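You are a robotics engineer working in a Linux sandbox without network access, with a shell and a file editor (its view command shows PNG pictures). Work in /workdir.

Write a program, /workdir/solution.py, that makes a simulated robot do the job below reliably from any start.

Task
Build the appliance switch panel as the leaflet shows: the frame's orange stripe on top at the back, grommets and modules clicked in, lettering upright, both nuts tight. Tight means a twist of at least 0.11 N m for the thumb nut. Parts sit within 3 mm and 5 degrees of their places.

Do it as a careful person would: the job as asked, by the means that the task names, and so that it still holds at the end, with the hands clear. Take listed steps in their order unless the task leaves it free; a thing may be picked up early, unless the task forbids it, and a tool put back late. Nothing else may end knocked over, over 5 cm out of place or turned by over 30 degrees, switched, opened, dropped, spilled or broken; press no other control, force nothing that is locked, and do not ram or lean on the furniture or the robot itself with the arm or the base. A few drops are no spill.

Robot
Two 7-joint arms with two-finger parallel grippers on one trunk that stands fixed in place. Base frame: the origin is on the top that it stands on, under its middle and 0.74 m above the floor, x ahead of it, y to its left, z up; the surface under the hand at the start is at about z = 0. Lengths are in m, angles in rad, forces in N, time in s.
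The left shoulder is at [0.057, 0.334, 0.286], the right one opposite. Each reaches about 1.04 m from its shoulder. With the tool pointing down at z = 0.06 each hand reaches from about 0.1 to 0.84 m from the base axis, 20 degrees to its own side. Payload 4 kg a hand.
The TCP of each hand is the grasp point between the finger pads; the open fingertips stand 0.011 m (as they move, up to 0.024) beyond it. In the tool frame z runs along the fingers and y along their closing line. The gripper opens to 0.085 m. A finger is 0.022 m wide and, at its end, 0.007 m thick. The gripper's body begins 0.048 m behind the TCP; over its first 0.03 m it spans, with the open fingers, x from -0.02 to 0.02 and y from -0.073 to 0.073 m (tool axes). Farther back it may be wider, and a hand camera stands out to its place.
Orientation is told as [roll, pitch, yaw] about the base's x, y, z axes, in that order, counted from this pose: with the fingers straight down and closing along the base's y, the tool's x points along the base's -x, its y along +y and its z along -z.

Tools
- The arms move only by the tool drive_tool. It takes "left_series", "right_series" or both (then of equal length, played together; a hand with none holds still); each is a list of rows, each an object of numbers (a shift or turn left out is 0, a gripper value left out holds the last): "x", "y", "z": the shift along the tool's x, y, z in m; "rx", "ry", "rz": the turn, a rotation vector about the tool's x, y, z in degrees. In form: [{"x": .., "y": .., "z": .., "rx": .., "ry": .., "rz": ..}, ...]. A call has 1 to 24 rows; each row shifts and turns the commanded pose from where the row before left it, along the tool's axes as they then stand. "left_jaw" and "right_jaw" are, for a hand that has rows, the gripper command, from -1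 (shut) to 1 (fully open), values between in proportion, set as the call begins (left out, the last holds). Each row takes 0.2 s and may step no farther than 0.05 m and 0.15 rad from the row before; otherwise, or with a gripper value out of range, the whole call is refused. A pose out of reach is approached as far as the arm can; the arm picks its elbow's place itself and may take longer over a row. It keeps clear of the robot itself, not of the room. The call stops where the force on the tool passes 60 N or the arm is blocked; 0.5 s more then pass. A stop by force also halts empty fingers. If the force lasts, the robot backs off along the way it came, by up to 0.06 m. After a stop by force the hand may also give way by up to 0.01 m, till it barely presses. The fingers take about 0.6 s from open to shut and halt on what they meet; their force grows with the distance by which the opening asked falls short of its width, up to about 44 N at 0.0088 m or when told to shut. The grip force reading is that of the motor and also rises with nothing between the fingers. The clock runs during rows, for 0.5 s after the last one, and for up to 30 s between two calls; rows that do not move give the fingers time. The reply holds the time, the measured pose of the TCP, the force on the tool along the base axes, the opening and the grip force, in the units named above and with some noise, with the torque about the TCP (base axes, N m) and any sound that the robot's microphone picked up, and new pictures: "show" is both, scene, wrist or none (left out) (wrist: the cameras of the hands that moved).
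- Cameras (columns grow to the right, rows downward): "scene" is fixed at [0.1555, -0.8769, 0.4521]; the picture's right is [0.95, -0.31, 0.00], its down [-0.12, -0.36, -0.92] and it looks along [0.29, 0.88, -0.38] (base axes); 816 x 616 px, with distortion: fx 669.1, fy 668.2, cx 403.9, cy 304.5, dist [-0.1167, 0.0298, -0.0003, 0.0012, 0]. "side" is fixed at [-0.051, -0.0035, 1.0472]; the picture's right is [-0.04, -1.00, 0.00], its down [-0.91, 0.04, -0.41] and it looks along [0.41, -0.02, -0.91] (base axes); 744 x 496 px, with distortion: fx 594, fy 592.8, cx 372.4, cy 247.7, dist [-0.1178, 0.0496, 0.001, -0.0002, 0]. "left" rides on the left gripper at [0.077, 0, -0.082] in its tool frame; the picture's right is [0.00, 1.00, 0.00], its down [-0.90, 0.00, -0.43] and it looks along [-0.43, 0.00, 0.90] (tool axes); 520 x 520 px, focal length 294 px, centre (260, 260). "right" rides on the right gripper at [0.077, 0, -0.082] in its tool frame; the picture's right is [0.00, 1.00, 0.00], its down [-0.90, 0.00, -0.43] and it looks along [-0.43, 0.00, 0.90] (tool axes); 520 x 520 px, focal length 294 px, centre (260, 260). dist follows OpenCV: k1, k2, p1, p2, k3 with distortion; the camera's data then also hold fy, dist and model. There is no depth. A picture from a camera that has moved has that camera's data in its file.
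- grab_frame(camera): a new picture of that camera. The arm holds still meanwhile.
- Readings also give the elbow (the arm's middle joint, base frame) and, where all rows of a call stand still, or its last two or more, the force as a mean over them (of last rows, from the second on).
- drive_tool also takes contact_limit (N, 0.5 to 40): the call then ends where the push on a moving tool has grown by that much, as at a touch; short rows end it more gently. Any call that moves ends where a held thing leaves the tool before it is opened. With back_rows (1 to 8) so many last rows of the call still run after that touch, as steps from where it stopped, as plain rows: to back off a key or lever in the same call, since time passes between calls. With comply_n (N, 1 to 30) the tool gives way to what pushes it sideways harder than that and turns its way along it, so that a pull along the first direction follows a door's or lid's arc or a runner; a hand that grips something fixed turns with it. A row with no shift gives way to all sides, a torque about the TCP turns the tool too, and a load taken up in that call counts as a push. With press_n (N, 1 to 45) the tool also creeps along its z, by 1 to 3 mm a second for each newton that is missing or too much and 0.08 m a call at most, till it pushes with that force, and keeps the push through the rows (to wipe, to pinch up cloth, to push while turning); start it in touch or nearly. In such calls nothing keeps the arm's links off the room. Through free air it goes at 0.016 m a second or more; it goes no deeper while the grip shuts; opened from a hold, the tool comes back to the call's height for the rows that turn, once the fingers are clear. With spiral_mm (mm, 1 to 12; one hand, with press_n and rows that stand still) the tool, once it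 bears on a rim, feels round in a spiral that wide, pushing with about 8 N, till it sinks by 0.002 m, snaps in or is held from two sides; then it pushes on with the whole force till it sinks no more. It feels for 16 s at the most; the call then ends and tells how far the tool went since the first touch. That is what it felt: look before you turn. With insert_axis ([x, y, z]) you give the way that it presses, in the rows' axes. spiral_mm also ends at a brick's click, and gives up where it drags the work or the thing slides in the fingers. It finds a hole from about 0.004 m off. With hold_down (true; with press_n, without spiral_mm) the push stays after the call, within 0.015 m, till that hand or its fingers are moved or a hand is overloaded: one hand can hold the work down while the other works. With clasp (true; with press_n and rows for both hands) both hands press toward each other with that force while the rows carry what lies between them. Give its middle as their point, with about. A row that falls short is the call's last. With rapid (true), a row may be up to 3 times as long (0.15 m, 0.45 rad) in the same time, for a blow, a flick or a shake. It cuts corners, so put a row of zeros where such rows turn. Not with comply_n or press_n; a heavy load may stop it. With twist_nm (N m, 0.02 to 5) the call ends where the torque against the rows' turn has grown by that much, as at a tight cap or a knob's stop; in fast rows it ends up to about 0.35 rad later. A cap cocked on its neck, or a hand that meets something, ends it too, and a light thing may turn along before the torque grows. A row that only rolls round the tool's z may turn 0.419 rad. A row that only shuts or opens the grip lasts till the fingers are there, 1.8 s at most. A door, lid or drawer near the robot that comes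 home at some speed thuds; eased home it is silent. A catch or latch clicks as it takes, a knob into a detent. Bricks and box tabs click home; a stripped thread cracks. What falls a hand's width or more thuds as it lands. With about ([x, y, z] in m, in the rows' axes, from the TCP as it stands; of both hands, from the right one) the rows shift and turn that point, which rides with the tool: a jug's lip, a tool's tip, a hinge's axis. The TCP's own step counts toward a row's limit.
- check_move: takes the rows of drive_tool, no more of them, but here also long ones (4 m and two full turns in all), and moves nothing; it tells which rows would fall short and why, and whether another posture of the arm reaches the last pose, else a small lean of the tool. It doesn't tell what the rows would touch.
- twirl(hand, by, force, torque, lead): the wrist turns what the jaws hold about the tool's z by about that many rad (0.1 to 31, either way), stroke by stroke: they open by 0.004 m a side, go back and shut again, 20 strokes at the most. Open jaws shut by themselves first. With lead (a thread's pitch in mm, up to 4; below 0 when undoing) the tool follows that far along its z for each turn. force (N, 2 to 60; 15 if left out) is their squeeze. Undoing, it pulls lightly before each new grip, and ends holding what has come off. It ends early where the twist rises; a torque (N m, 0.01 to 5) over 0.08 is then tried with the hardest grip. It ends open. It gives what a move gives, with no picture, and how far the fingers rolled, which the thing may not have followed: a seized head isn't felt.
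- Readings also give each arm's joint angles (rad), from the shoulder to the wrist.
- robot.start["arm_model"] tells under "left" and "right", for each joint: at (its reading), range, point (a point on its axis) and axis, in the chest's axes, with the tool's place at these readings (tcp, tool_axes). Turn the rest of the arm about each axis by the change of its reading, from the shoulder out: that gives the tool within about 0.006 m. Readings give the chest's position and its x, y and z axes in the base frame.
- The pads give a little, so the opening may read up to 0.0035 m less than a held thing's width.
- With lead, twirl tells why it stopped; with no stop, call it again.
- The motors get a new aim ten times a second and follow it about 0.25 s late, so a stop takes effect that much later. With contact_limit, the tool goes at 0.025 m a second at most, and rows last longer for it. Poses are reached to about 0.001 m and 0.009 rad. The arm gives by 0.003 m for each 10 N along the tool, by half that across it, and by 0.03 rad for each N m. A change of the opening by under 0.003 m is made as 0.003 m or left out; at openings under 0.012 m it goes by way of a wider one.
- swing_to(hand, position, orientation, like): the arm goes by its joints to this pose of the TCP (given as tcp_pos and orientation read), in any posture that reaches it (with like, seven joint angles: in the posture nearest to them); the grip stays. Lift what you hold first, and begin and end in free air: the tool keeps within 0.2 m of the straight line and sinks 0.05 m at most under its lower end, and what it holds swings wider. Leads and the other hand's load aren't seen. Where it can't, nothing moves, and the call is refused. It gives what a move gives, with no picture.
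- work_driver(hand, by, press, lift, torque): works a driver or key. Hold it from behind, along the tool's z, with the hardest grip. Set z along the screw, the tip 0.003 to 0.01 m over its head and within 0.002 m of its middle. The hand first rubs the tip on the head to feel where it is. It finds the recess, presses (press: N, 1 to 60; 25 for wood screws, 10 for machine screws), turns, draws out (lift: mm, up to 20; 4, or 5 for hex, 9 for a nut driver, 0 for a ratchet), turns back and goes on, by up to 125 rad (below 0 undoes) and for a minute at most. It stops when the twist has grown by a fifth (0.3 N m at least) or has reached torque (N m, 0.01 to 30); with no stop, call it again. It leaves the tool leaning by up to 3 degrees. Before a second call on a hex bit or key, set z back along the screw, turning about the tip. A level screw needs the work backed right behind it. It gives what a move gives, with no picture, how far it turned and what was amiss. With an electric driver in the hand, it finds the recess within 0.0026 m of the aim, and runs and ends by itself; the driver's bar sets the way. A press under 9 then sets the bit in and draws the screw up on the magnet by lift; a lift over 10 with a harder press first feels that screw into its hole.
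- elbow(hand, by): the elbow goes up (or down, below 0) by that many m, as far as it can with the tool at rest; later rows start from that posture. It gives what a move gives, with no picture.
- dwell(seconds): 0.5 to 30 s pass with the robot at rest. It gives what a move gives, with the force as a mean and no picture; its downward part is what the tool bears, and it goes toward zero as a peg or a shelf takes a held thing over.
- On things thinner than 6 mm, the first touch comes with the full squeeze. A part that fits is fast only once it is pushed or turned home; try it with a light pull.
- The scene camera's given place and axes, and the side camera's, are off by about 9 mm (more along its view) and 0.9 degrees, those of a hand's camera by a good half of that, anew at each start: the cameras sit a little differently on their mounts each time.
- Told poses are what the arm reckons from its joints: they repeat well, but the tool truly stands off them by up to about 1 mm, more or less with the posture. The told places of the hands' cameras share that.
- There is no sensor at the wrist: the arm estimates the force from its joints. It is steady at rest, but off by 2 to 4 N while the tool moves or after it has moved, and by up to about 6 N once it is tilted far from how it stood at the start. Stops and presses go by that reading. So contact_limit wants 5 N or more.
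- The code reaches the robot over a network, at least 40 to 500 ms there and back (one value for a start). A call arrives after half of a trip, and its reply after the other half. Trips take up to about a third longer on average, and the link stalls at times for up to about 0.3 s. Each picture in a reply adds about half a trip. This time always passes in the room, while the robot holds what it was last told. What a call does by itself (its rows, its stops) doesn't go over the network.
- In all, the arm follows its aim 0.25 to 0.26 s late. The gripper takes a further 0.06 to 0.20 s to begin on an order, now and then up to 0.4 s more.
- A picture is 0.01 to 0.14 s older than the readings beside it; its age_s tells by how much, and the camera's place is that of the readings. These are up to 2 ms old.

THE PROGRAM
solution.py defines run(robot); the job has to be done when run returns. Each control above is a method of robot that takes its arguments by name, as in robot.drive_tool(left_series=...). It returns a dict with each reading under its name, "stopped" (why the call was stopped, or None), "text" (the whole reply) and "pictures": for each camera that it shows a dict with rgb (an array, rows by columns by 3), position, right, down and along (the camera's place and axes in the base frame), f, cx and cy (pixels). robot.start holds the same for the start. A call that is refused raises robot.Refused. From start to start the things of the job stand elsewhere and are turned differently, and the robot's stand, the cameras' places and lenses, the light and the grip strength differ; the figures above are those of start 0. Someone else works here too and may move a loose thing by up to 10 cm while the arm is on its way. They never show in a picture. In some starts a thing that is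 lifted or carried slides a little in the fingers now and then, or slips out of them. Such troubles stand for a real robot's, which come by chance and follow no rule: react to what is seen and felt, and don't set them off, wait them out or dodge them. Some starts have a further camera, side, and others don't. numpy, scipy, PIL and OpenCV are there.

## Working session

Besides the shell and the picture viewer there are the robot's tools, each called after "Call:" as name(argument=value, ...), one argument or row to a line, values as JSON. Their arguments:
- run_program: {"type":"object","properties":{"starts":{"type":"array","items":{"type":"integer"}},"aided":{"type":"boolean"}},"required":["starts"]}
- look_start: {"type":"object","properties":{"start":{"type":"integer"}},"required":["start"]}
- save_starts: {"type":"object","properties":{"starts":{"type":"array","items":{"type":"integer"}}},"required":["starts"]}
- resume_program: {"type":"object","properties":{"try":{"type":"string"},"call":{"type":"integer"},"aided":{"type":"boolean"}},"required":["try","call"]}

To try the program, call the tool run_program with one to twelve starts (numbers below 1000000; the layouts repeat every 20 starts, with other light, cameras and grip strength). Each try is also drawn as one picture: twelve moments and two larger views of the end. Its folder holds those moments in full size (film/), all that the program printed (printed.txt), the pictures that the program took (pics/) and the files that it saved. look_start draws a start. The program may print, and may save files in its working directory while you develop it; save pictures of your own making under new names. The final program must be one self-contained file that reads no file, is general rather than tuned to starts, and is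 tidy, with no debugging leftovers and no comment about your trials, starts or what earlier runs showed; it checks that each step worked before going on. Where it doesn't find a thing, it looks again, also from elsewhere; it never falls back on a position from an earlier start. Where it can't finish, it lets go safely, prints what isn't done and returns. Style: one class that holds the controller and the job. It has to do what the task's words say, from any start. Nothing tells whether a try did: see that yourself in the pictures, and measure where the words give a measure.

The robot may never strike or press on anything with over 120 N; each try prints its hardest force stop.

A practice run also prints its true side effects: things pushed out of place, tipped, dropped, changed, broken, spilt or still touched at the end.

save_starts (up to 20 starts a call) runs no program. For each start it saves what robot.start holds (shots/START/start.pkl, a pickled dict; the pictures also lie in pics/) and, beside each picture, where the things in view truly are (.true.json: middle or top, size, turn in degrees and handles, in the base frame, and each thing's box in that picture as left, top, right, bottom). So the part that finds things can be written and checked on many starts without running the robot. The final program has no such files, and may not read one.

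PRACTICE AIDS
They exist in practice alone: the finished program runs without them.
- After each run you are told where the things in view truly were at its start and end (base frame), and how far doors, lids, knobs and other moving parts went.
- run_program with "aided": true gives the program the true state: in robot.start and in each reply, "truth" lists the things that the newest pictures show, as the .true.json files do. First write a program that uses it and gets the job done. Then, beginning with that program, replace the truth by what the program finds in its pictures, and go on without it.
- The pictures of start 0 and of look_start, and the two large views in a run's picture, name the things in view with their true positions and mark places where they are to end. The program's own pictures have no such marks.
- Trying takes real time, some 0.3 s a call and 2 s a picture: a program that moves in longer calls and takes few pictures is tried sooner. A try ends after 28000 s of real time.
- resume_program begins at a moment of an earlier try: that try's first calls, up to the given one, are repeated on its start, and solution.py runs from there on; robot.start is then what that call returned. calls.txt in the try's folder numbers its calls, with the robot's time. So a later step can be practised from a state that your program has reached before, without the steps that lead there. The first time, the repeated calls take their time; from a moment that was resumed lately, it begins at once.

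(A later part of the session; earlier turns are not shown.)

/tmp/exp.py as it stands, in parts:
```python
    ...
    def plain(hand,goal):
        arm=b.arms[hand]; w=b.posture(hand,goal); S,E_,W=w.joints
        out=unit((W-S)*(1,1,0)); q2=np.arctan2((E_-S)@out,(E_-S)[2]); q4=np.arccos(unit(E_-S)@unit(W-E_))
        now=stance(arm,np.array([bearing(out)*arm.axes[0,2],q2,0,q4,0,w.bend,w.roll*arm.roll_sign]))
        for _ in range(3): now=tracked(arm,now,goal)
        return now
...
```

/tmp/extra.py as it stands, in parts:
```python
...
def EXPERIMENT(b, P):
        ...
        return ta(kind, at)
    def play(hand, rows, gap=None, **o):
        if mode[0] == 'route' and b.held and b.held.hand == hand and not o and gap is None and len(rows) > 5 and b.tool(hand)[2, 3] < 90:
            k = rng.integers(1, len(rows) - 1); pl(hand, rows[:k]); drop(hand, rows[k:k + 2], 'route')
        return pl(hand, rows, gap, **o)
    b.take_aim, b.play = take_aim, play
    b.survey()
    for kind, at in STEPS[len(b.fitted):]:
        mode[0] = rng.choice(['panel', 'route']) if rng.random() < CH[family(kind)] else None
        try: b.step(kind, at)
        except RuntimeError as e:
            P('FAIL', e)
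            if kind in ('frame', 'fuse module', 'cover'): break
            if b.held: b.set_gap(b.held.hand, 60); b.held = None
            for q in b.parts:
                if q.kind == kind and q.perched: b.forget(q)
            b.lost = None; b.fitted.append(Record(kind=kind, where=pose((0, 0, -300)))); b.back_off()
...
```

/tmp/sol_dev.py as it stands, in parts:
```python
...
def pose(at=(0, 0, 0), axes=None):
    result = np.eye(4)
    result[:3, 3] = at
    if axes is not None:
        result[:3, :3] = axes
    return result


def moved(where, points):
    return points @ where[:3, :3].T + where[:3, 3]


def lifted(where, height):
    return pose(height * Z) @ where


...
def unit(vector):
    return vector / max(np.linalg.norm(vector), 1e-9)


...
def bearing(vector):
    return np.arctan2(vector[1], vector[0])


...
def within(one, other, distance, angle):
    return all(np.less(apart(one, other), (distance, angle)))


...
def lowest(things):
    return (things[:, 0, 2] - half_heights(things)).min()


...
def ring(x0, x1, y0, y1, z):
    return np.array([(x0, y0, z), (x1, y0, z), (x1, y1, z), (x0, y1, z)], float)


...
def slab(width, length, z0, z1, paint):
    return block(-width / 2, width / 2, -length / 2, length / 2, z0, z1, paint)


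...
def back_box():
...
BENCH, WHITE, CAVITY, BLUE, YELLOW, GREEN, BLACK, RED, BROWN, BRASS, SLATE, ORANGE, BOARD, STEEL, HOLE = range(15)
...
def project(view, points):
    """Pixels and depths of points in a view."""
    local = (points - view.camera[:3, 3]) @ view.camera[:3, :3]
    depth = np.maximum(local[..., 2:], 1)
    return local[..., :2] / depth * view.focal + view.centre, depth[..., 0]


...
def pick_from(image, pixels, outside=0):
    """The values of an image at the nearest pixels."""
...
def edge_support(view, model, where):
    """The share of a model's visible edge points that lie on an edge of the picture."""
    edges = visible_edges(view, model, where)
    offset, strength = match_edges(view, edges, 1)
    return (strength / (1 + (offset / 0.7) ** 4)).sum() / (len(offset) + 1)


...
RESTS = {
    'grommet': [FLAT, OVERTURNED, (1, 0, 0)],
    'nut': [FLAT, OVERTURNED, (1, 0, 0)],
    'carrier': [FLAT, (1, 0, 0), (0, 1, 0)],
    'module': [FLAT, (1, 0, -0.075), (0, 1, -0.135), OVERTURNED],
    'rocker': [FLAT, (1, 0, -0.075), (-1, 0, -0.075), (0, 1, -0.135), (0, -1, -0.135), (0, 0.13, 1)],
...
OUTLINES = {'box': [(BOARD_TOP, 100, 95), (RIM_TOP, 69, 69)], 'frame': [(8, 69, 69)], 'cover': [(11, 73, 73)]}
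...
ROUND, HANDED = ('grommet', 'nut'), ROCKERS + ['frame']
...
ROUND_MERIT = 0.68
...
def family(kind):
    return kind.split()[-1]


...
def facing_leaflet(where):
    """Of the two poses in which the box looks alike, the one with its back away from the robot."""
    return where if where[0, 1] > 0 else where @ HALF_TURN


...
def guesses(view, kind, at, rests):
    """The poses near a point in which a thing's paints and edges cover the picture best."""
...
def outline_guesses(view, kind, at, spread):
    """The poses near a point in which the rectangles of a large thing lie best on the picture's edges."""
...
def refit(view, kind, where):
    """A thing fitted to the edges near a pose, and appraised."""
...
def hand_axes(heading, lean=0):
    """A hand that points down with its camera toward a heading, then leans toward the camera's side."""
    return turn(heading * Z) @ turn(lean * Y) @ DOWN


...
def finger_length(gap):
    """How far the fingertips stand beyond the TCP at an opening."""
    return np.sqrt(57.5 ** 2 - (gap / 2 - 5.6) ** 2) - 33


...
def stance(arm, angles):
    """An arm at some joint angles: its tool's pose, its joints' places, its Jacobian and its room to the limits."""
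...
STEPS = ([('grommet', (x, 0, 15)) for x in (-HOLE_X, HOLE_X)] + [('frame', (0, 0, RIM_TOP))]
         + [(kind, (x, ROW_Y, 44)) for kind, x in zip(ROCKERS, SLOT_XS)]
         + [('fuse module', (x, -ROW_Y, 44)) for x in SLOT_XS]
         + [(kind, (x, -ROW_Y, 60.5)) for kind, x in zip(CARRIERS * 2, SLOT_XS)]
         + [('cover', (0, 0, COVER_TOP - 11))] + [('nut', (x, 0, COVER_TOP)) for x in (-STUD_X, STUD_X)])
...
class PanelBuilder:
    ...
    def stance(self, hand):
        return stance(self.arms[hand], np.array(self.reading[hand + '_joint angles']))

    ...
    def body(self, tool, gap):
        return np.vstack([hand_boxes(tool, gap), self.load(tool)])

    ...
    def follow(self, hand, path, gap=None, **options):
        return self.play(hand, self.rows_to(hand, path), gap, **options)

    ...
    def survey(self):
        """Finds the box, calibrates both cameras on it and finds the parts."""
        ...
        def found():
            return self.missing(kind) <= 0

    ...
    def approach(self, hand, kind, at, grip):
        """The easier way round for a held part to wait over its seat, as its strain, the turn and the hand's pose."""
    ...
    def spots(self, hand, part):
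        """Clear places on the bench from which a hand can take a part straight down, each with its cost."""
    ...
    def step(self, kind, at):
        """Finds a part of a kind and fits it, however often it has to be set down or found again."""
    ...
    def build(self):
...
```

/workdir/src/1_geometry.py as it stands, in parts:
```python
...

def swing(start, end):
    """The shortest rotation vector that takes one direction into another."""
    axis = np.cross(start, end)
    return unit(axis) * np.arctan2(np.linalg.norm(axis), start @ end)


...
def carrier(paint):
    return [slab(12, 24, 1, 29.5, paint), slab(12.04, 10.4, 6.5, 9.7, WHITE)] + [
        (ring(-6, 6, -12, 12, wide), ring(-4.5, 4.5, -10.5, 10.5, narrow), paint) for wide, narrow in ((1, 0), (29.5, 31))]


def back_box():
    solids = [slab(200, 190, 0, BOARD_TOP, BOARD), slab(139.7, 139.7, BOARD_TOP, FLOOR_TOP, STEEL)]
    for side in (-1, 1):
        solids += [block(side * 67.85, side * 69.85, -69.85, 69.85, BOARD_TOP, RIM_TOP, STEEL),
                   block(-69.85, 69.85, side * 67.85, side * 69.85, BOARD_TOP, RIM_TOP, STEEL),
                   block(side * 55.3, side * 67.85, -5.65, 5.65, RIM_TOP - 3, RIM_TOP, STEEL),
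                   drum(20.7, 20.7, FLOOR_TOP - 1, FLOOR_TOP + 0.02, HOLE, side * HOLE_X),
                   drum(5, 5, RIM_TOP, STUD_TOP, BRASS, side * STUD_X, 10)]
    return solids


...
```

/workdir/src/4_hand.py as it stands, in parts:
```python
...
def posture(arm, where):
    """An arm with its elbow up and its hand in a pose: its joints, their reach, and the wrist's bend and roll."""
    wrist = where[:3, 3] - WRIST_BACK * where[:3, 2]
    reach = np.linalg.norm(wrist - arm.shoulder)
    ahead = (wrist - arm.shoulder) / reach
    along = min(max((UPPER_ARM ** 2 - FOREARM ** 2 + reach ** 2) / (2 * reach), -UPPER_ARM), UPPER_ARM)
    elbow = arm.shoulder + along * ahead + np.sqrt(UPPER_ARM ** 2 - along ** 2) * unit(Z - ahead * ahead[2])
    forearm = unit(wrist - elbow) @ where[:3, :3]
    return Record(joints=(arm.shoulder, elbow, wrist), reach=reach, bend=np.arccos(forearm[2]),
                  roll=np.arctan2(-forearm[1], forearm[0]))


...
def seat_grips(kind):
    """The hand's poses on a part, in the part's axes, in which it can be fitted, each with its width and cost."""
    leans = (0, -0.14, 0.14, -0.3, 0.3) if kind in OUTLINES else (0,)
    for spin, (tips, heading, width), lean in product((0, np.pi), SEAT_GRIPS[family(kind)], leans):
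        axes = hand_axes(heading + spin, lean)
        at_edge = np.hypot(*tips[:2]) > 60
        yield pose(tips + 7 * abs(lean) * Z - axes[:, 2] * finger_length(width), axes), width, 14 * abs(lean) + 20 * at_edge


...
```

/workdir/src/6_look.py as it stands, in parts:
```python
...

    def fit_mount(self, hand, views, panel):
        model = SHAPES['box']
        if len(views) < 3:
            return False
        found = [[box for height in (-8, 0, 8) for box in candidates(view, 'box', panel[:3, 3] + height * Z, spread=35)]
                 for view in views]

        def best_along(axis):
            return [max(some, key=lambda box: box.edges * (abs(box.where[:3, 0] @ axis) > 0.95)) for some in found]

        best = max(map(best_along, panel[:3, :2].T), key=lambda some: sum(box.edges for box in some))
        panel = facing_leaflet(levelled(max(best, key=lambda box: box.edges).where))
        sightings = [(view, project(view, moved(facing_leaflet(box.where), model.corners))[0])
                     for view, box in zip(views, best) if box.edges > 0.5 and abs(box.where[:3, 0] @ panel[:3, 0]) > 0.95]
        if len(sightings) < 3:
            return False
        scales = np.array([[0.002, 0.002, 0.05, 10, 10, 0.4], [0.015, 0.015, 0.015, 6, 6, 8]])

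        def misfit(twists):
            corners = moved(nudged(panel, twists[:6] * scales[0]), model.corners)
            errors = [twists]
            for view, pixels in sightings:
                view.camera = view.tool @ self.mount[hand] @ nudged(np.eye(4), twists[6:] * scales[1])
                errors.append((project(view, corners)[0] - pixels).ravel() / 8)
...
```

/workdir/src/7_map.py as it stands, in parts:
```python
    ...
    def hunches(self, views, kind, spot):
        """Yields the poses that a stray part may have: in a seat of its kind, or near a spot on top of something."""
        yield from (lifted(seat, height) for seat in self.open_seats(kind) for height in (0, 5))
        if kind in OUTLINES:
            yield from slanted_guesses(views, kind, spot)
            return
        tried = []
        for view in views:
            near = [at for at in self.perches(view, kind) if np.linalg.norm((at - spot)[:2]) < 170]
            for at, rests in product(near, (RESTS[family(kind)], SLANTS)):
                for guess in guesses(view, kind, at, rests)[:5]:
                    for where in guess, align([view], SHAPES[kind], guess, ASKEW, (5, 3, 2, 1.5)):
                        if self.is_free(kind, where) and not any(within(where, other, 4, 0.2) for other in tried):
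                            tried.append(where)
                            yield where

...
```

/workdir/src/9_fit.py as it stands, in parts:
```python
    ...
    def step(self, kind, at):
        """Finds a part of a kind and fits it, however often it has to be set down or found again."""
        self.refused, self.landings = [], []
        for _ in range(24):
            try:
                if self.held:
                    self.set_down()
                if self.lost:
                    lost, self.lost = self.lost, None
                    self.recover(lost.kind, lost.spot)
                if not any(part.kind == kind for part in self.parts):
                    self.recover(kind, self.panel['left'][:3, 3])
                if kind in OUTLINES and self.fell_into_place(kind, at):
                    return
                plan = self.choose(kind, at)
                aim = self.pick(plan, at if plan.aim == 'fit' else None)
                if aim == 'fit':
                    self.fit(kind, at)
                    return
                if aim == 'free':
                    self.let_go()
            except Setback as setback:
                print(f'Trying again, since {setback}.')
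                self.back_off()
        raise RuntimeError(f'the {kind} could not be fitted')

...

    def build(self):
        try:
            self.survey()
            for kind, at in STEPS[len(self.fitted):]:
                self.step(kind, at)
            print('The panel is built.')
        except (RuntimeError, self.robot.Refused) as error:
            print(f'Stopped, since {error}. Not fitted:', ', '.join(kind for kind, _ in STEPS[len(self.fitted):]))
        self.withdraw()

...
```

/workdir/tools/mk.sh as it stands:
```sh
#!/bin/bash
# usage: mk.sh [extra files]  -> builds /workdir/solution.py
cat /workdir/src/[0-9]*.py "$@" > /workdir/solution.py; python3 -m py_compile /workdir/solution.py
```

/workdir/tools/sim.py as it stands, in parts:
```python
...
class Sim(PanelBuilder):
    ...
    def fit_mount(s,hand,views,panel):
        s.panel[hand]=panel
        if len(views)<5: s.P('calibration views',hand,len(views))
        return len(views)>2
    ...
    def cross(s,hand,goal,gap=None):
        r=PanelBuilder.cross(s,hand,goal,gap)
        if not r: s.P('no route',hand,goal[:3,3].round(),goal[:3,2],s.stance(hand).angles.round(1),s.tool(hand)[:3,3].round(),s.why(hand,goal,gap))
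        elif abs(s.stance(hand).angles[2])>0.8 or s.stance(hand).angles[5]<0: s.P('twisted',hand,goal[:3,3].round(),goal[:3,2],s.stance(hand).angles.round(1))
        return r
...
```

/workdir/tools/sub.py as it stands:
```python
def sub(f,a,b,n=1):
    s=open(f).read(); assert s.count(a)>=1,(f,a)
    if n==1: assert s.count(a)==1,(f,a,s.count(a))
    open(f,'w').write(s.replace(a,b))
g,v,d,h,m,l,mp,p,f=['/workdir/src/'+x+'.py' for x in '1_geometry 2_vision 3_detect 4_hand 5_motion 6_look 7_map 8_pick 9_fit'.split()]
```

View /workdir/view/a.png

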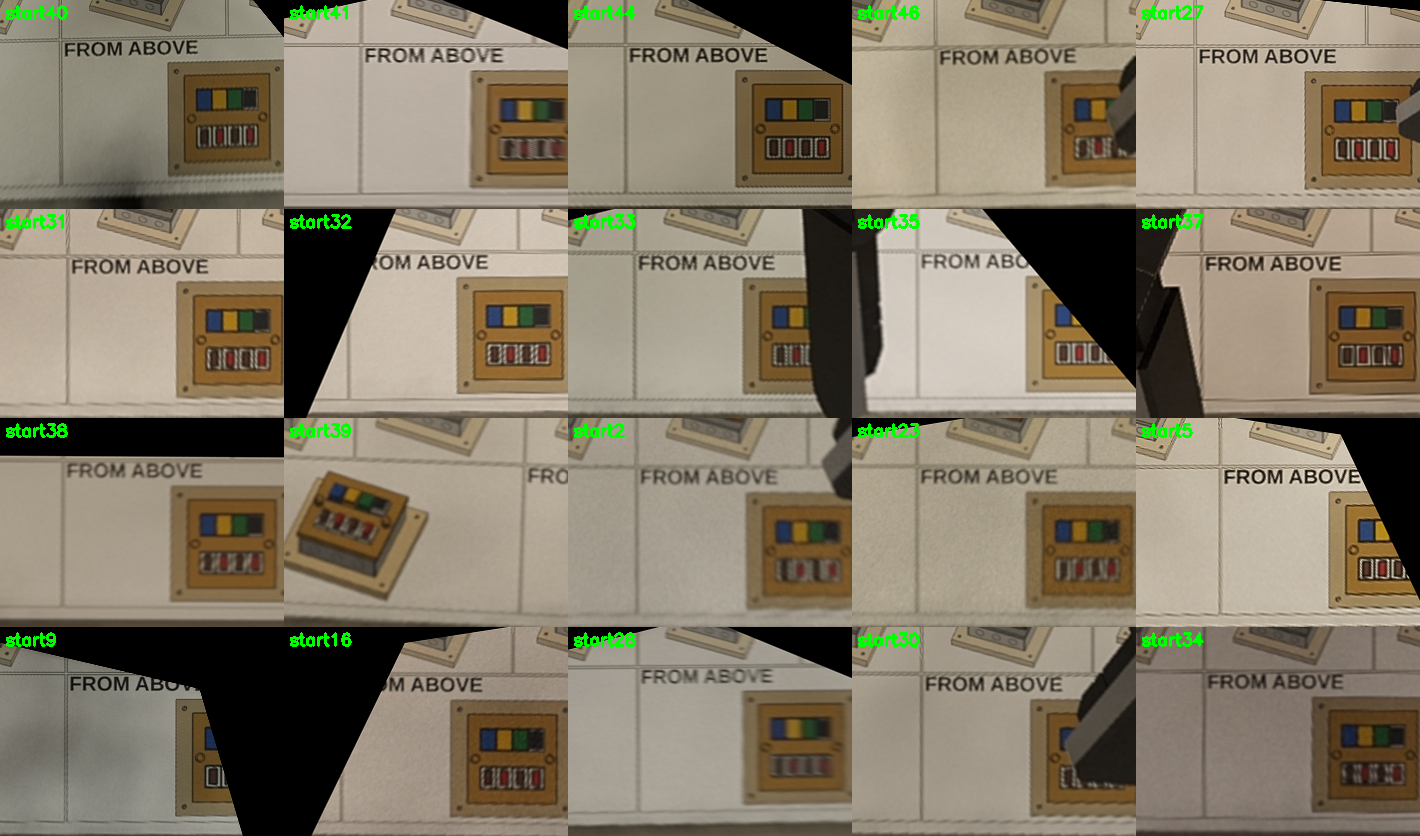

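```bash
cd /workdir; tools/mk.sh; awk 'length>120{print FILENAME":"FNR": "length": "$0}' src/*.py; python3 - <<'E'
import ast,re,collections
s=open('/workdir/solution.py').read(); t=ast.parse(s)
names=collections.Counter(re.findall(r'[A-Za-z_]\w*',re.sub(r'""".*?"""','',s,flags=re.S)))
defs=[n.name for n in ast.walk(t) if isinstance(n,(ast.FunctionDef,ast.ClassDef))]
for n in t.body:
    if isinstance(n,ast.Assign):
        defs+=[x.id for tt in n.targets for x in ast.walk(tt) if isinstance(x,ast.Name)]
    if isinstance(n,(ast.Import,ast.ImportFrom)): defs+=[a.asname or a.name for a in n.names]
print('once:',[d for d in defs if names[d]<2])
for f in ast.walk(t):
    if isinstance(f,ast.FunctionDef):
        st={x.id for x in ast.walk(f) if isinstance(x,ast.Name) and isinstance(x.ctx,ast.Store)}|{a.arg for a in f.args.args}
        ld={x.id for x in ast.walk(f) if isinstance(x,ast.Name) and isinstance(x.ctx,ast.Load)}
        if st-ld-{'_','self'}: print(f.name,st-ld-{'_','self'})
print('no doc:',[f.name for f in ast.walk(t) if isinstance(f,ast.FunctionDef) and not ast.get_docstring(f) and f.end_lineno-f.lineno>6])
E
grep -n "#" src/*.py | grep -v -- "-----" | cut -c1-170
```

```text
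src/1_geometry.py:232: 123:         (ring(-6, 6, -12, 12, wide), ring(-4.5, 4.5, -10.5, 10.5, narrow), paint) for wide, narrow in ((1, 0), (29.5, 31))]
src/3_detect.py:132: 121:     near, wide = (cv2.GaussianBlur(paint, (0, 0), size / shrink * k, borderType=cv2.BORDER_CONSTANT) for k in (0.4, 1.2))
src/3_detect.py:215: 122:         worth = sum(np.tensordot(pick_from(shown, project(view, places)[0]), weights) for view, shown in zip(views, maps))
src/3_detect.py:244: 122:                    leak=(leak * (1 - bench))[border].sum() / max(border.sum(), 1), edges=edge_support(view, model, where))
src/3_detect.py:249: 122:     found.sound = found.match > 0.35 and found.merit > (ROUND_MERIT if kind in ROUND and abs(where[2, 2]) > 0.5 else 0.48)
src/3_detect.py:265: 121:     tried = outline_guesses(view, kind, at, spread) if kind in OUTLINES else guesses(view, kind, at, RESTS[family(kind)])
src/4_hand.py:126: 122:     angles = np.array([bearing(outward), np.arctan2(upper_arm @ outward, upper_arm[2]), 0, np.arccos(upper_arm @ forearm),
src/4_hand.py:207: 124:         yield pose(tips + 7 * abs(lean) * Z - axes[:, 2] * finger_length(width), axes), width, 14 * abs(lean) + 20 * at_edge
src/5_motion.py:133: 122:                 between = [stance(arm, angles) for angles in np.linspace(last.angles, plain.angles, int(5 * drift.max()))]
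src/6_look.py:85: 122:                      for view, box in zip(views, best) if box.edges > 0.5 and abs(box.where[:3, 0] @ panel[:3, 0]) > 0.95]
src/7_map.py:74: 121:         """Looks for a part that is not on the map: where it last was, all over the bench, and on top of other things."""
src/7_map.py:215: 123:             found.sound |= closely and found.match > 0.65 and found.merit > 0.3 and within(found.where, part.where, 5, 0.2)
src/8_pick.py:51: 122:                     total += 0.7 * (hand in self.parked) + (self.approach(hand, kind, at, grip)[0] if aim == 'fit' else 7)
src/8_pick.py:192: 122:         if self.follow(hand, [lifted(start, max(100 - lowest(self.body(start, self.held.width)), 10))], contact_limit=30):
src/8_pick.py:253: 123:         goals = [pose(spot, hand_axes(heading + spin)) for _, spot in self.spots(hand, part)[:20:4] for spin in (0, 2, -2)]
src/9_fit.py:92: 125:         """Lowers the cover until the fingers all but touch the carriers; they and the studs guide it the rest of the way."""
once: ['__init__']
no doc: ['back_box', '__init__', 'fit_mount', 'build']
src/1_geometry.py:225:    # The high end of the rocker, at -y, is the foot of its lettering.
src/3_detect.py:3:# How each paint looks beside the bench: lightness and its spread, warmth, greenness,
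src/3_detect.py:4:# and the spread along and across its hue.
src/3_detect.py:23:# The ways in which a thing can lie, as its direction that then points down.
src/3_detect.py:33:# The height and the half sizes of the rectangles by which the large things are found.
src/3_detect.py:41:# A round outline is easily seen where there is none, so it has to fit better than others.
src/3_detect.py:245:    # Only the modules are about as likely to lie as to stand.
src/4_hand.py:80:    # With all angles at zero the arm points straight up, and each joint turns about y or z, one way or the other.
src/4_hand.py:157:# The panel as the leaflet shows it, step by step: each part's kind and its seat in the panel's axes.
src/4_hand.py:163:# The room that the box takes, about where the leaflet leans behind it, and the wall behind that, in the panel's axes.
src/4_hand.py:170:# Points of the bench to look at for parts, in the panel's axes, and the cells in which its free places are kept.
src/4_hand.py:173:# The distance and the camera's headings for a first look over the bench, and for a second.
src/4_hand.py:175:# The views of a thing from all round, each as the camera's heading, the hand's lean and the distance.
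src/4_hand.py:179:# The grips in which a part is fitted: the fingertips' place on it, the hand's heading and the width between the pads.
src/4_hand.py:190:# The grips in which a part is stood up or shifted: its widths along x, y and z, and the height of its waist.
src/4_hand.py:193:# The height of a part's bottom at which it meets the rim of its seat, and the force that drives it home.
src/4_hand.py:197:# The height of the fingertips while they turn a nut, just clear of the modules, and the twist that it gets, in N m.
src/4_hand.py:227:                # Pads that stop short of a round part's middle squeeze it out.
src/7_map.py:130:        # A nut does not stand out from the cover by its colour.
src/7_map.py:214:            # A faint outline will do for a part that is seen from close by where it was expected.
src/8_pick.py:203:        # The outline of a grommet is too round to tell a tilt by.
src/9_fit.py:111:            # Fingers that ride up over the nut's cap have to take it lower down.
```

```bash
cd /workdir; export OMP_NUM_THREADS=1; cp -r src /tmp/src_028; python3 - <<'E'
exec(open('/workdir/tools/sub.py').read())
sub(g,"""    return [slab(12, 24, 1, 29.5, paint), slab(12.04, 10.4, 6.5, 9.7, WHITE)] + [
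        (ring(-6, 6, -12, 12, wide), ring(-4.5, 4.5, -10.5, 10.5, narrow), paint) for wide, narrow in ((1, 0), (29.5, 31))]
""","""    chamfers = [(ring(-6, 6, -12, 12, wide), ring(-4.5, 4.5, -10.5, 10.5, narrow), paint)
                for wide, narrow in ((1, 0), (29.5, 31))]
    return [slab(12, 24, 1, 29.5, paint), slab(12.04, 10.4, 6.5, 9.7, WHITE)] + chamfers
""")
sub(g,"""def swing(start, end):
    \"\"\"The shortest rotation vector that takes one direction into another.\"\"\"
    axis = np.cross(start, end)
    return unit(axis) * np.arctan2(np.linalg.norm(axis), start @ end)
""","""def angle_between(one, other):
    return np.arccos(min(max(one @ other, -1), 1))


def swing(start, end):
    \"\"\"The shortest rotation vector that takes one direction into another.\"\"\"
    axis = np.cross(start, end)
    return unit(axis) * np.arctan2(np.linalg.norm(axis), start @ end)
""")
sub(g,"""def back_box():
""","""def back_box():
    \"\"\"The box on its board, with its lugs, studs and cable holes.\"\"\"
""")
sub(d,"""    near, wide = (cv2.GaussianBlur(paint, (0, 0), size / shrink * k, borderType=cv2.BORDER_CONSTANT) for k in (0.4, 1.2))
""","""    near, wide = (cv2.GaussianBlur(paint, (0, 0), size / shrink * share, borderType=cv2.BORDER_CONSTANT)
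                  for share in (0.4, 1.2))
""")
sub(d,"""        worth = sum(np.tensordot(pick_from(shown, project(view, places)[0]), weights) for view, shown in zip(views, maps))
""","""        worth = sum(np.tensordot(pick_from(shown, project(view, places)[0]), weights)
                    for view, shown in zip(views, maps))
""")
sub(d,"""                   leak=(leak * (1 - bench))[border].sum() / max(border.sum(), 1), edges=edge_support(view, model, where))
""","""                   leak=(leak * (1 - bench))[border].sum() / max(border.sum(), 1),
                   edges=edge_support(view, model, where))
""")
sub(d,"""    found.sound = found.match > 0.35 and found.merit > (ROUND_MERIT if kind in ROUND and abs(where[2, 2]) > 0.5 else 0.48)
""","""    circular = kind in ROUND and abs(where[2, 2]) > 0.5
    found.sound = found.match > 0.35 and found.merit > (ROUND_MERIT if circular else 0.48)
""")
sub(d,"""    tried = outline_guesses(view, kind, at, spread) if kind in OUTLINES else guesses(view, kind, at, RESTS[family(kind)])
    return [refit(view, kind, where) for where in tried]
""","""    if kind in OUTLINES:
        return [refit(view, kind, where) for where in outline_guesses(view, kind, at, spread)]
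    return [refit(view, kind, where) for where in guesses(view, kind, at, RESTS[family(kind)])]
""")
sub(h,"""bend=np.arccos(forearm[2]),""","""bend=angle_between(forearm, Z),""")
sub(h,"""    angles = np.array([bearing(outward), np.arctan2(upper_arm @ outward, upper_arm[2]), 0, np.arccos(upper_arm @ forearm),
                       np.arctan2(where[:3, 2] @ side, where[:3, 2] @ np.cross(side, forearm)), plain.bend, plain.roll])
""","""    shoulder = bearing(outward), np.arctan2(upper_arm @ outward, upper_arm[2]), 0
    wrist = np.arctan2(where[:3, 2] @ side, where[:3, 2] @ np.cross(side, forearm)), plain.bend, plain.roll
    angles = np.array([*shoulder, angle_between(upper_arm, forearm), *wrist])
""")
sub(h,"""        at_edge = np.hypot(*tips[:2]) > 60
        yield pose(tips + 7 * abs(lean) * Z - axes[:, 2] * finger_length(width), axes), width, 14 * abs(lean) + 20 * at_edge
""","""        cost = 14 * abs(lean) + (20 if np.hypot(*tips[:2]) > 60 else 0)
        yield pose(tips + 7 * abs(lean) * Z - axes[:, 2] * finger_length(width), axes), width, cost
""")
sub(m,"""                between = [stance(arm, angles) for angles in np.linspace(last.angles, plain.angles, int(5 * drift.max()))]
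""","""                between = [stance(arm, angles)
                           for angles in np.linspace(last.angles, plain.angles, int(5 * drift.max()))]
""")
sub(l,"""        sightings = [(view, project(view, moved(facing_leaflet(box.where), model.corners))[0])
                     for view, box in zip(views, best) if box.edges > 0.5 and abs(box.where[:3, 0] @ panel[:3, 0]) > 0.95]
""","""        sightings = [(view, project(view, moved(facing_leaflet(box.where), model.corners))[0])
                     for view, box in zip(views, best)
                     if box.edges > 0.5 and abs(box.where[:3, 0] @ panel[:3, 0]) > 0.95]
""")
sub(l,"""    def fit_mount(self, hand, views, panel):
""","""    def fit_mount(self, hand, views, panel):
        \"\"\"Fits the box's pose and the camera's seat to some views, and tells whether they agree with each other.\"\"\"
""")
sub(mp,"""Looks for a part that is not on the map: where it last was, all over the bench, and on top of other things.""","""Looks for a part that is not on the map: where it last was, all over the bench, and on other things.""")
sub(mp,"""            found.sound |= closely and found.match > 0.65 and found.merit > 0.3 and within(found.where, part.where, 5, 0.2)
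""","""            if closely and within(found.where, part.where, 5, 0.2):
                found.sound |= found.match > 0.65 and found.merit > 0.3
""")
sub(p,"""                    total += 0.7 * (hand in self.parked) + (self.approach(hand, kind, at, grip)[0] if aim == 'fit' else 7)
""","""                    total += 0.7 * (hand in self.parked)
                    total += self.approach(hand, kind, at, grip)[0] if aim == 'fit' else 7
""")
sub(p,"""        if self.follow(hand, [lifted(start, max(100 - lowest(self.body(start, self.held.width)), 10))], contact_limit=30):
""","""        height = max(100 - lowest(self.body(start, self.held.width)), 10)
        if self.follow(hand, [lifted(start, height)], contact_limit=30):
""")
sub(p,"""        goals = [pose(spot, hand_axes(heading + spin)) for _, spot in self.spots(hand, part)[:20:4] for spin in (0, 2, -2)]
""","""        spots = [spot for _, spot in self.spots(hand, part)[:20:4]]
        goals = [pose(spot, hand_axes(heading + spin)) for spot, spin in product(spots, (0, 2, -2))]
""")
sub(f,"""Lowers the cover until the fingers all but touch the carriers; they and the studs guide it the rest of the way.""","""Lowers the cover until the fingers all but touch the carriers, which guide it the rest of the way.""")
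sub(f,"""            except Setback as setback:
                print(f'Trying again""","""            except (Setback, self.robot.Refused) as setback:
                print(f'Trying again""")
sub(f,"""    def build(self):
        try:
            self.survey()
            for kind, at in STEPS[len(self.fitted):]:
                self.step(kind, at)
            print('The panel is built.')
        except (RuntimeError, self.robot.Refused) as error:
""","""    def build(self):
        \"\"\"Does the whole job, or as much of it as can be done, and leaves the hands clear.\"\"\"
        try:
            self.survey()
            for kind, at in STEPS[len(self.fitted):]:
                self.step(kind, at)
            print('The panel is built.')
        except Exception as error:
""")
E
awk 'length>120{print FILENAME":"FNR": "length": "$0}' src/*.py; python3 tools/sim.py 0.3 0 027_start44 025_start9 2>&1 | cut -c1-160 | grep -v Trying; sed -n '/^ *[0-9]* PLAN fuse/,+0p' runs/028_start107/dbg.txt; awk '$1>500 && $1<660 || $1=="Trying"' runs/028_start107/dbg.txt | cut -c1-170; echo; head -12 runs/028_start100/dbg.txt | cut -c1-170
```

```text
== 027_start44 18 parts
  154 surveyed
The panel is built.
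   fitted 18 t 846 picks 28 {'calls': 364, 'rows': 1820, 'elbow': 0, 'swing': 27, 'short': 0} leaflet clearance 20 cpu 12
== 025_start9 18 parts
  215 surveyed
The panel is built.
   fitted 18 t 1152 picks 35 {'calls': 467, 'rows': 2354, 'elbow': 0, 'swing': 59, 'short': 0} leaflet clearance 11 cpu 18
 464 PLAN fuse module fuse module@[447 216]^0.1 right STAGE cost 9.7 lean 30
 506 PLAN fuse module fuse module@[430 160]^1.0 right direct cost 0.0 lean 0
 541 PLAN fuse module fuse module@[191 250]^0.1 right STAGE cost 9.1 lean 40
 554 PLAN fuse module fuse module@[191 250]^0.1 right STAGE cost 9.3 lean 30
 566 PLAN fuse module fuse module@[241 254]^0.1 right STAGE cost 9.4 lean 30
 596 PLAN fuse module fuse module@[465 160]^1.0 right direct cost 0.3 lean 0
 626 PLAN fuse module fuse module@[321 215]^0.1 left STAGE cost 10.4 lean 30
 665 PLAN fuse module fuse module@[535 265]^1.0 left direct cost 0.0 lean 0
 695 PLAN fuse module fuse module@[286 127]^0.1 left STAGE cost 12.7 lean 20
 717 PLAN fuse module fuse module@[570 265]^1.0 left direct cost 0.0 lean 0
 506   set down ['fuse module@[430 160]^1.0']
 506 PLAN fuse module fuse module@[430 160]^1.0 right direct cost 0.0 lean 0
 522   picked gap 34.0 fit moved 0.9 #39
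 528   inhand [-0.   0.1  0. ] [0.1 0.5 0.1] e0.69 #40
 528   seat [-1. -1.  0.] [-0. -0. -0.]
 536   lower rise 1.6 [-0.6  0. ]  stopped in row 1 (right hand):
 538   press {} rise 0.2 [-0.5  0.1] snap None
 541 PLAN fuse module fuse module@[191 250]^0.1 right STAGE cost 9.1 lean 40
 553   stop in pick stopped in row 2 (right hand): the force on the tool changed by as much as was asked; the commanded pose now l
Trying again, since the fingers met something on the way to the fuse module.
 554 PLAN fuse module fuse module@[191 250]^0.1 right STAGE cost 9.3 lean 30
Trying again, since the fuse module was not where it had been seen.
 566   recovered fuse module [204.5 222.4   0. ] 0 ['fuse module@[321 217]^0.1 z11', 'fuse module@[285 128]^0.1 z11', 'fuse module@[241 254]^0.1 z11']
 566 PLAN fuse module fuse module@[241 254]^0.1 right STAGE cost 9.4 lean 30
 578   picked gap 42.0 stand moved 0.4 #43
 589   inhand [-0.5  0.  -0.4] [-0.1  0.4  0. ] e0.64 #44
 596   set down ['fuse module@[465 160]^1.0']
 596 PLAN fuse module fuse module@[465 160]^1.0 right direct cost 0.3 lean 0
 608   picked gap 34.0 fit moved 0.6 #45
 612   inhand [0.1 0.  0. ] [-0.2  0.2 -0.2] e0.69 #46
 612   seat [-0.6 -0.9 -0. ] [ 0.   0.  -0.3]
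 620   lower rise 1.8 [0.3 0.1]  stopped in row 1 (right hand):
 622   press {} rise 0.5 [ 0.5 -0.4] snap None
 626 PLAN fuse module fuse module@[321 215]^0.1 left STAGE cost 10.4 lean 30
 650   picked gap 42.0 stand moved 0.8 #47
 659   inhand [-0.5 -0.  -0.2] [0.1 0.7 0.2] e0.85 #48

 177 SURVEY 19 pics, panel [365.  -39.7  -0.6] [364.9 -40.3   0.3] missing {} real 638
 177 PLAN grommet grommet@[ 347 -170]^1.0 left direct cost 1.1 lean 0
 204   picked gap 25.9 fit moved 1.4 #19
 207   inhand [-0.1  0.1 -0.1] [-0.   0.4 -0. ] e0.75 #20
 207   seat [-0.4 -0.   0. ] [-0.  0.  0.]
 216   lower rise 2.1 [0.3 0.3]  stopped in row 1 (left hand): 
 218   press {} rise -1.5 [-0.2  0.1] snap None
 222 PLAN grommet grommet@[ 328 -228]^1.0 left direct cost 0.0 lean 0
Trying again, since the fingers did not close on the grommet as they should.
 261   recovered grommet [ 328.4 -227.8    0. ] 0 ['grommet@[ 237 -254]^1.0 z-0']
 261 PLAN grommet grommet@[ 237 -254]^1.0 left direct cost 0.7 lean 0
 292   picked gap 25.9 fit moved 1.0 #23
```

```bash
cd /workdir; sed -i "s/rng.choice(\['panel', 'route'\])/rng.choice(['panel', 'route'], p=[0.35, 0.65])/" tools/drops.py; cat tools/debug.py tools/drops.py > /tmp/extra.py; echo "CHANCE = {'grommet':0.7,'frame':0.2,'rocker':0.3,'module':0.3,'carrier':0.35,'cover':0.2,'nut':0.6}" >> /tmp/extra.py; tools/mk.sh /tmp/extra.py; cat tools/dropsum.py
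```

```text
import sys,glob,re
for d in sorted(glob.glob('/workdir/runs/%s_*'%sys.argv[1])):
    L=open(d+'/dbg.txt').read().split('\n'); print('==',d.split('/')[-1],L[-2][:60])
    cur=None
    def flush(t,res):
        global cur
        if cur: print('  %5s %-45s dt %4d hunts %s retries %d %s'%(cur['t'],cur['what'],t-cur['t'],''.join(cur['h']),cur['n'],res)); cur=None
    t=0
    for l in L:
        m=re.match(r'\s*(\d+) ',l)
        if m: t=int(m.group(1))
        if ' DROP ' in l or 'slipped' in l:
            if cur: cur['what']+='+slip'
            else: cur=dict(t=t,what=re.sub(r'\s+',' ',l[5:].replace('DROP ',''))[:44] if 'DROP' in l else 'SLIP '+l[24:40],h=[],n=-1)
        if cur:
            if ' hunt ' in l: cur['h'].append('T' if 'True' in l else 'f')
            if 'Trying' in l: cur['n']+=1
            if 'FAIL' in l: flush(t,l[5:70])
            elif 'snap' in l or '  SEATED' in l: flush(t,'ok')
        elif 'FAIL' in l or 'Error' in l: print('   ',l[:100])
    flush(t,'?')
```

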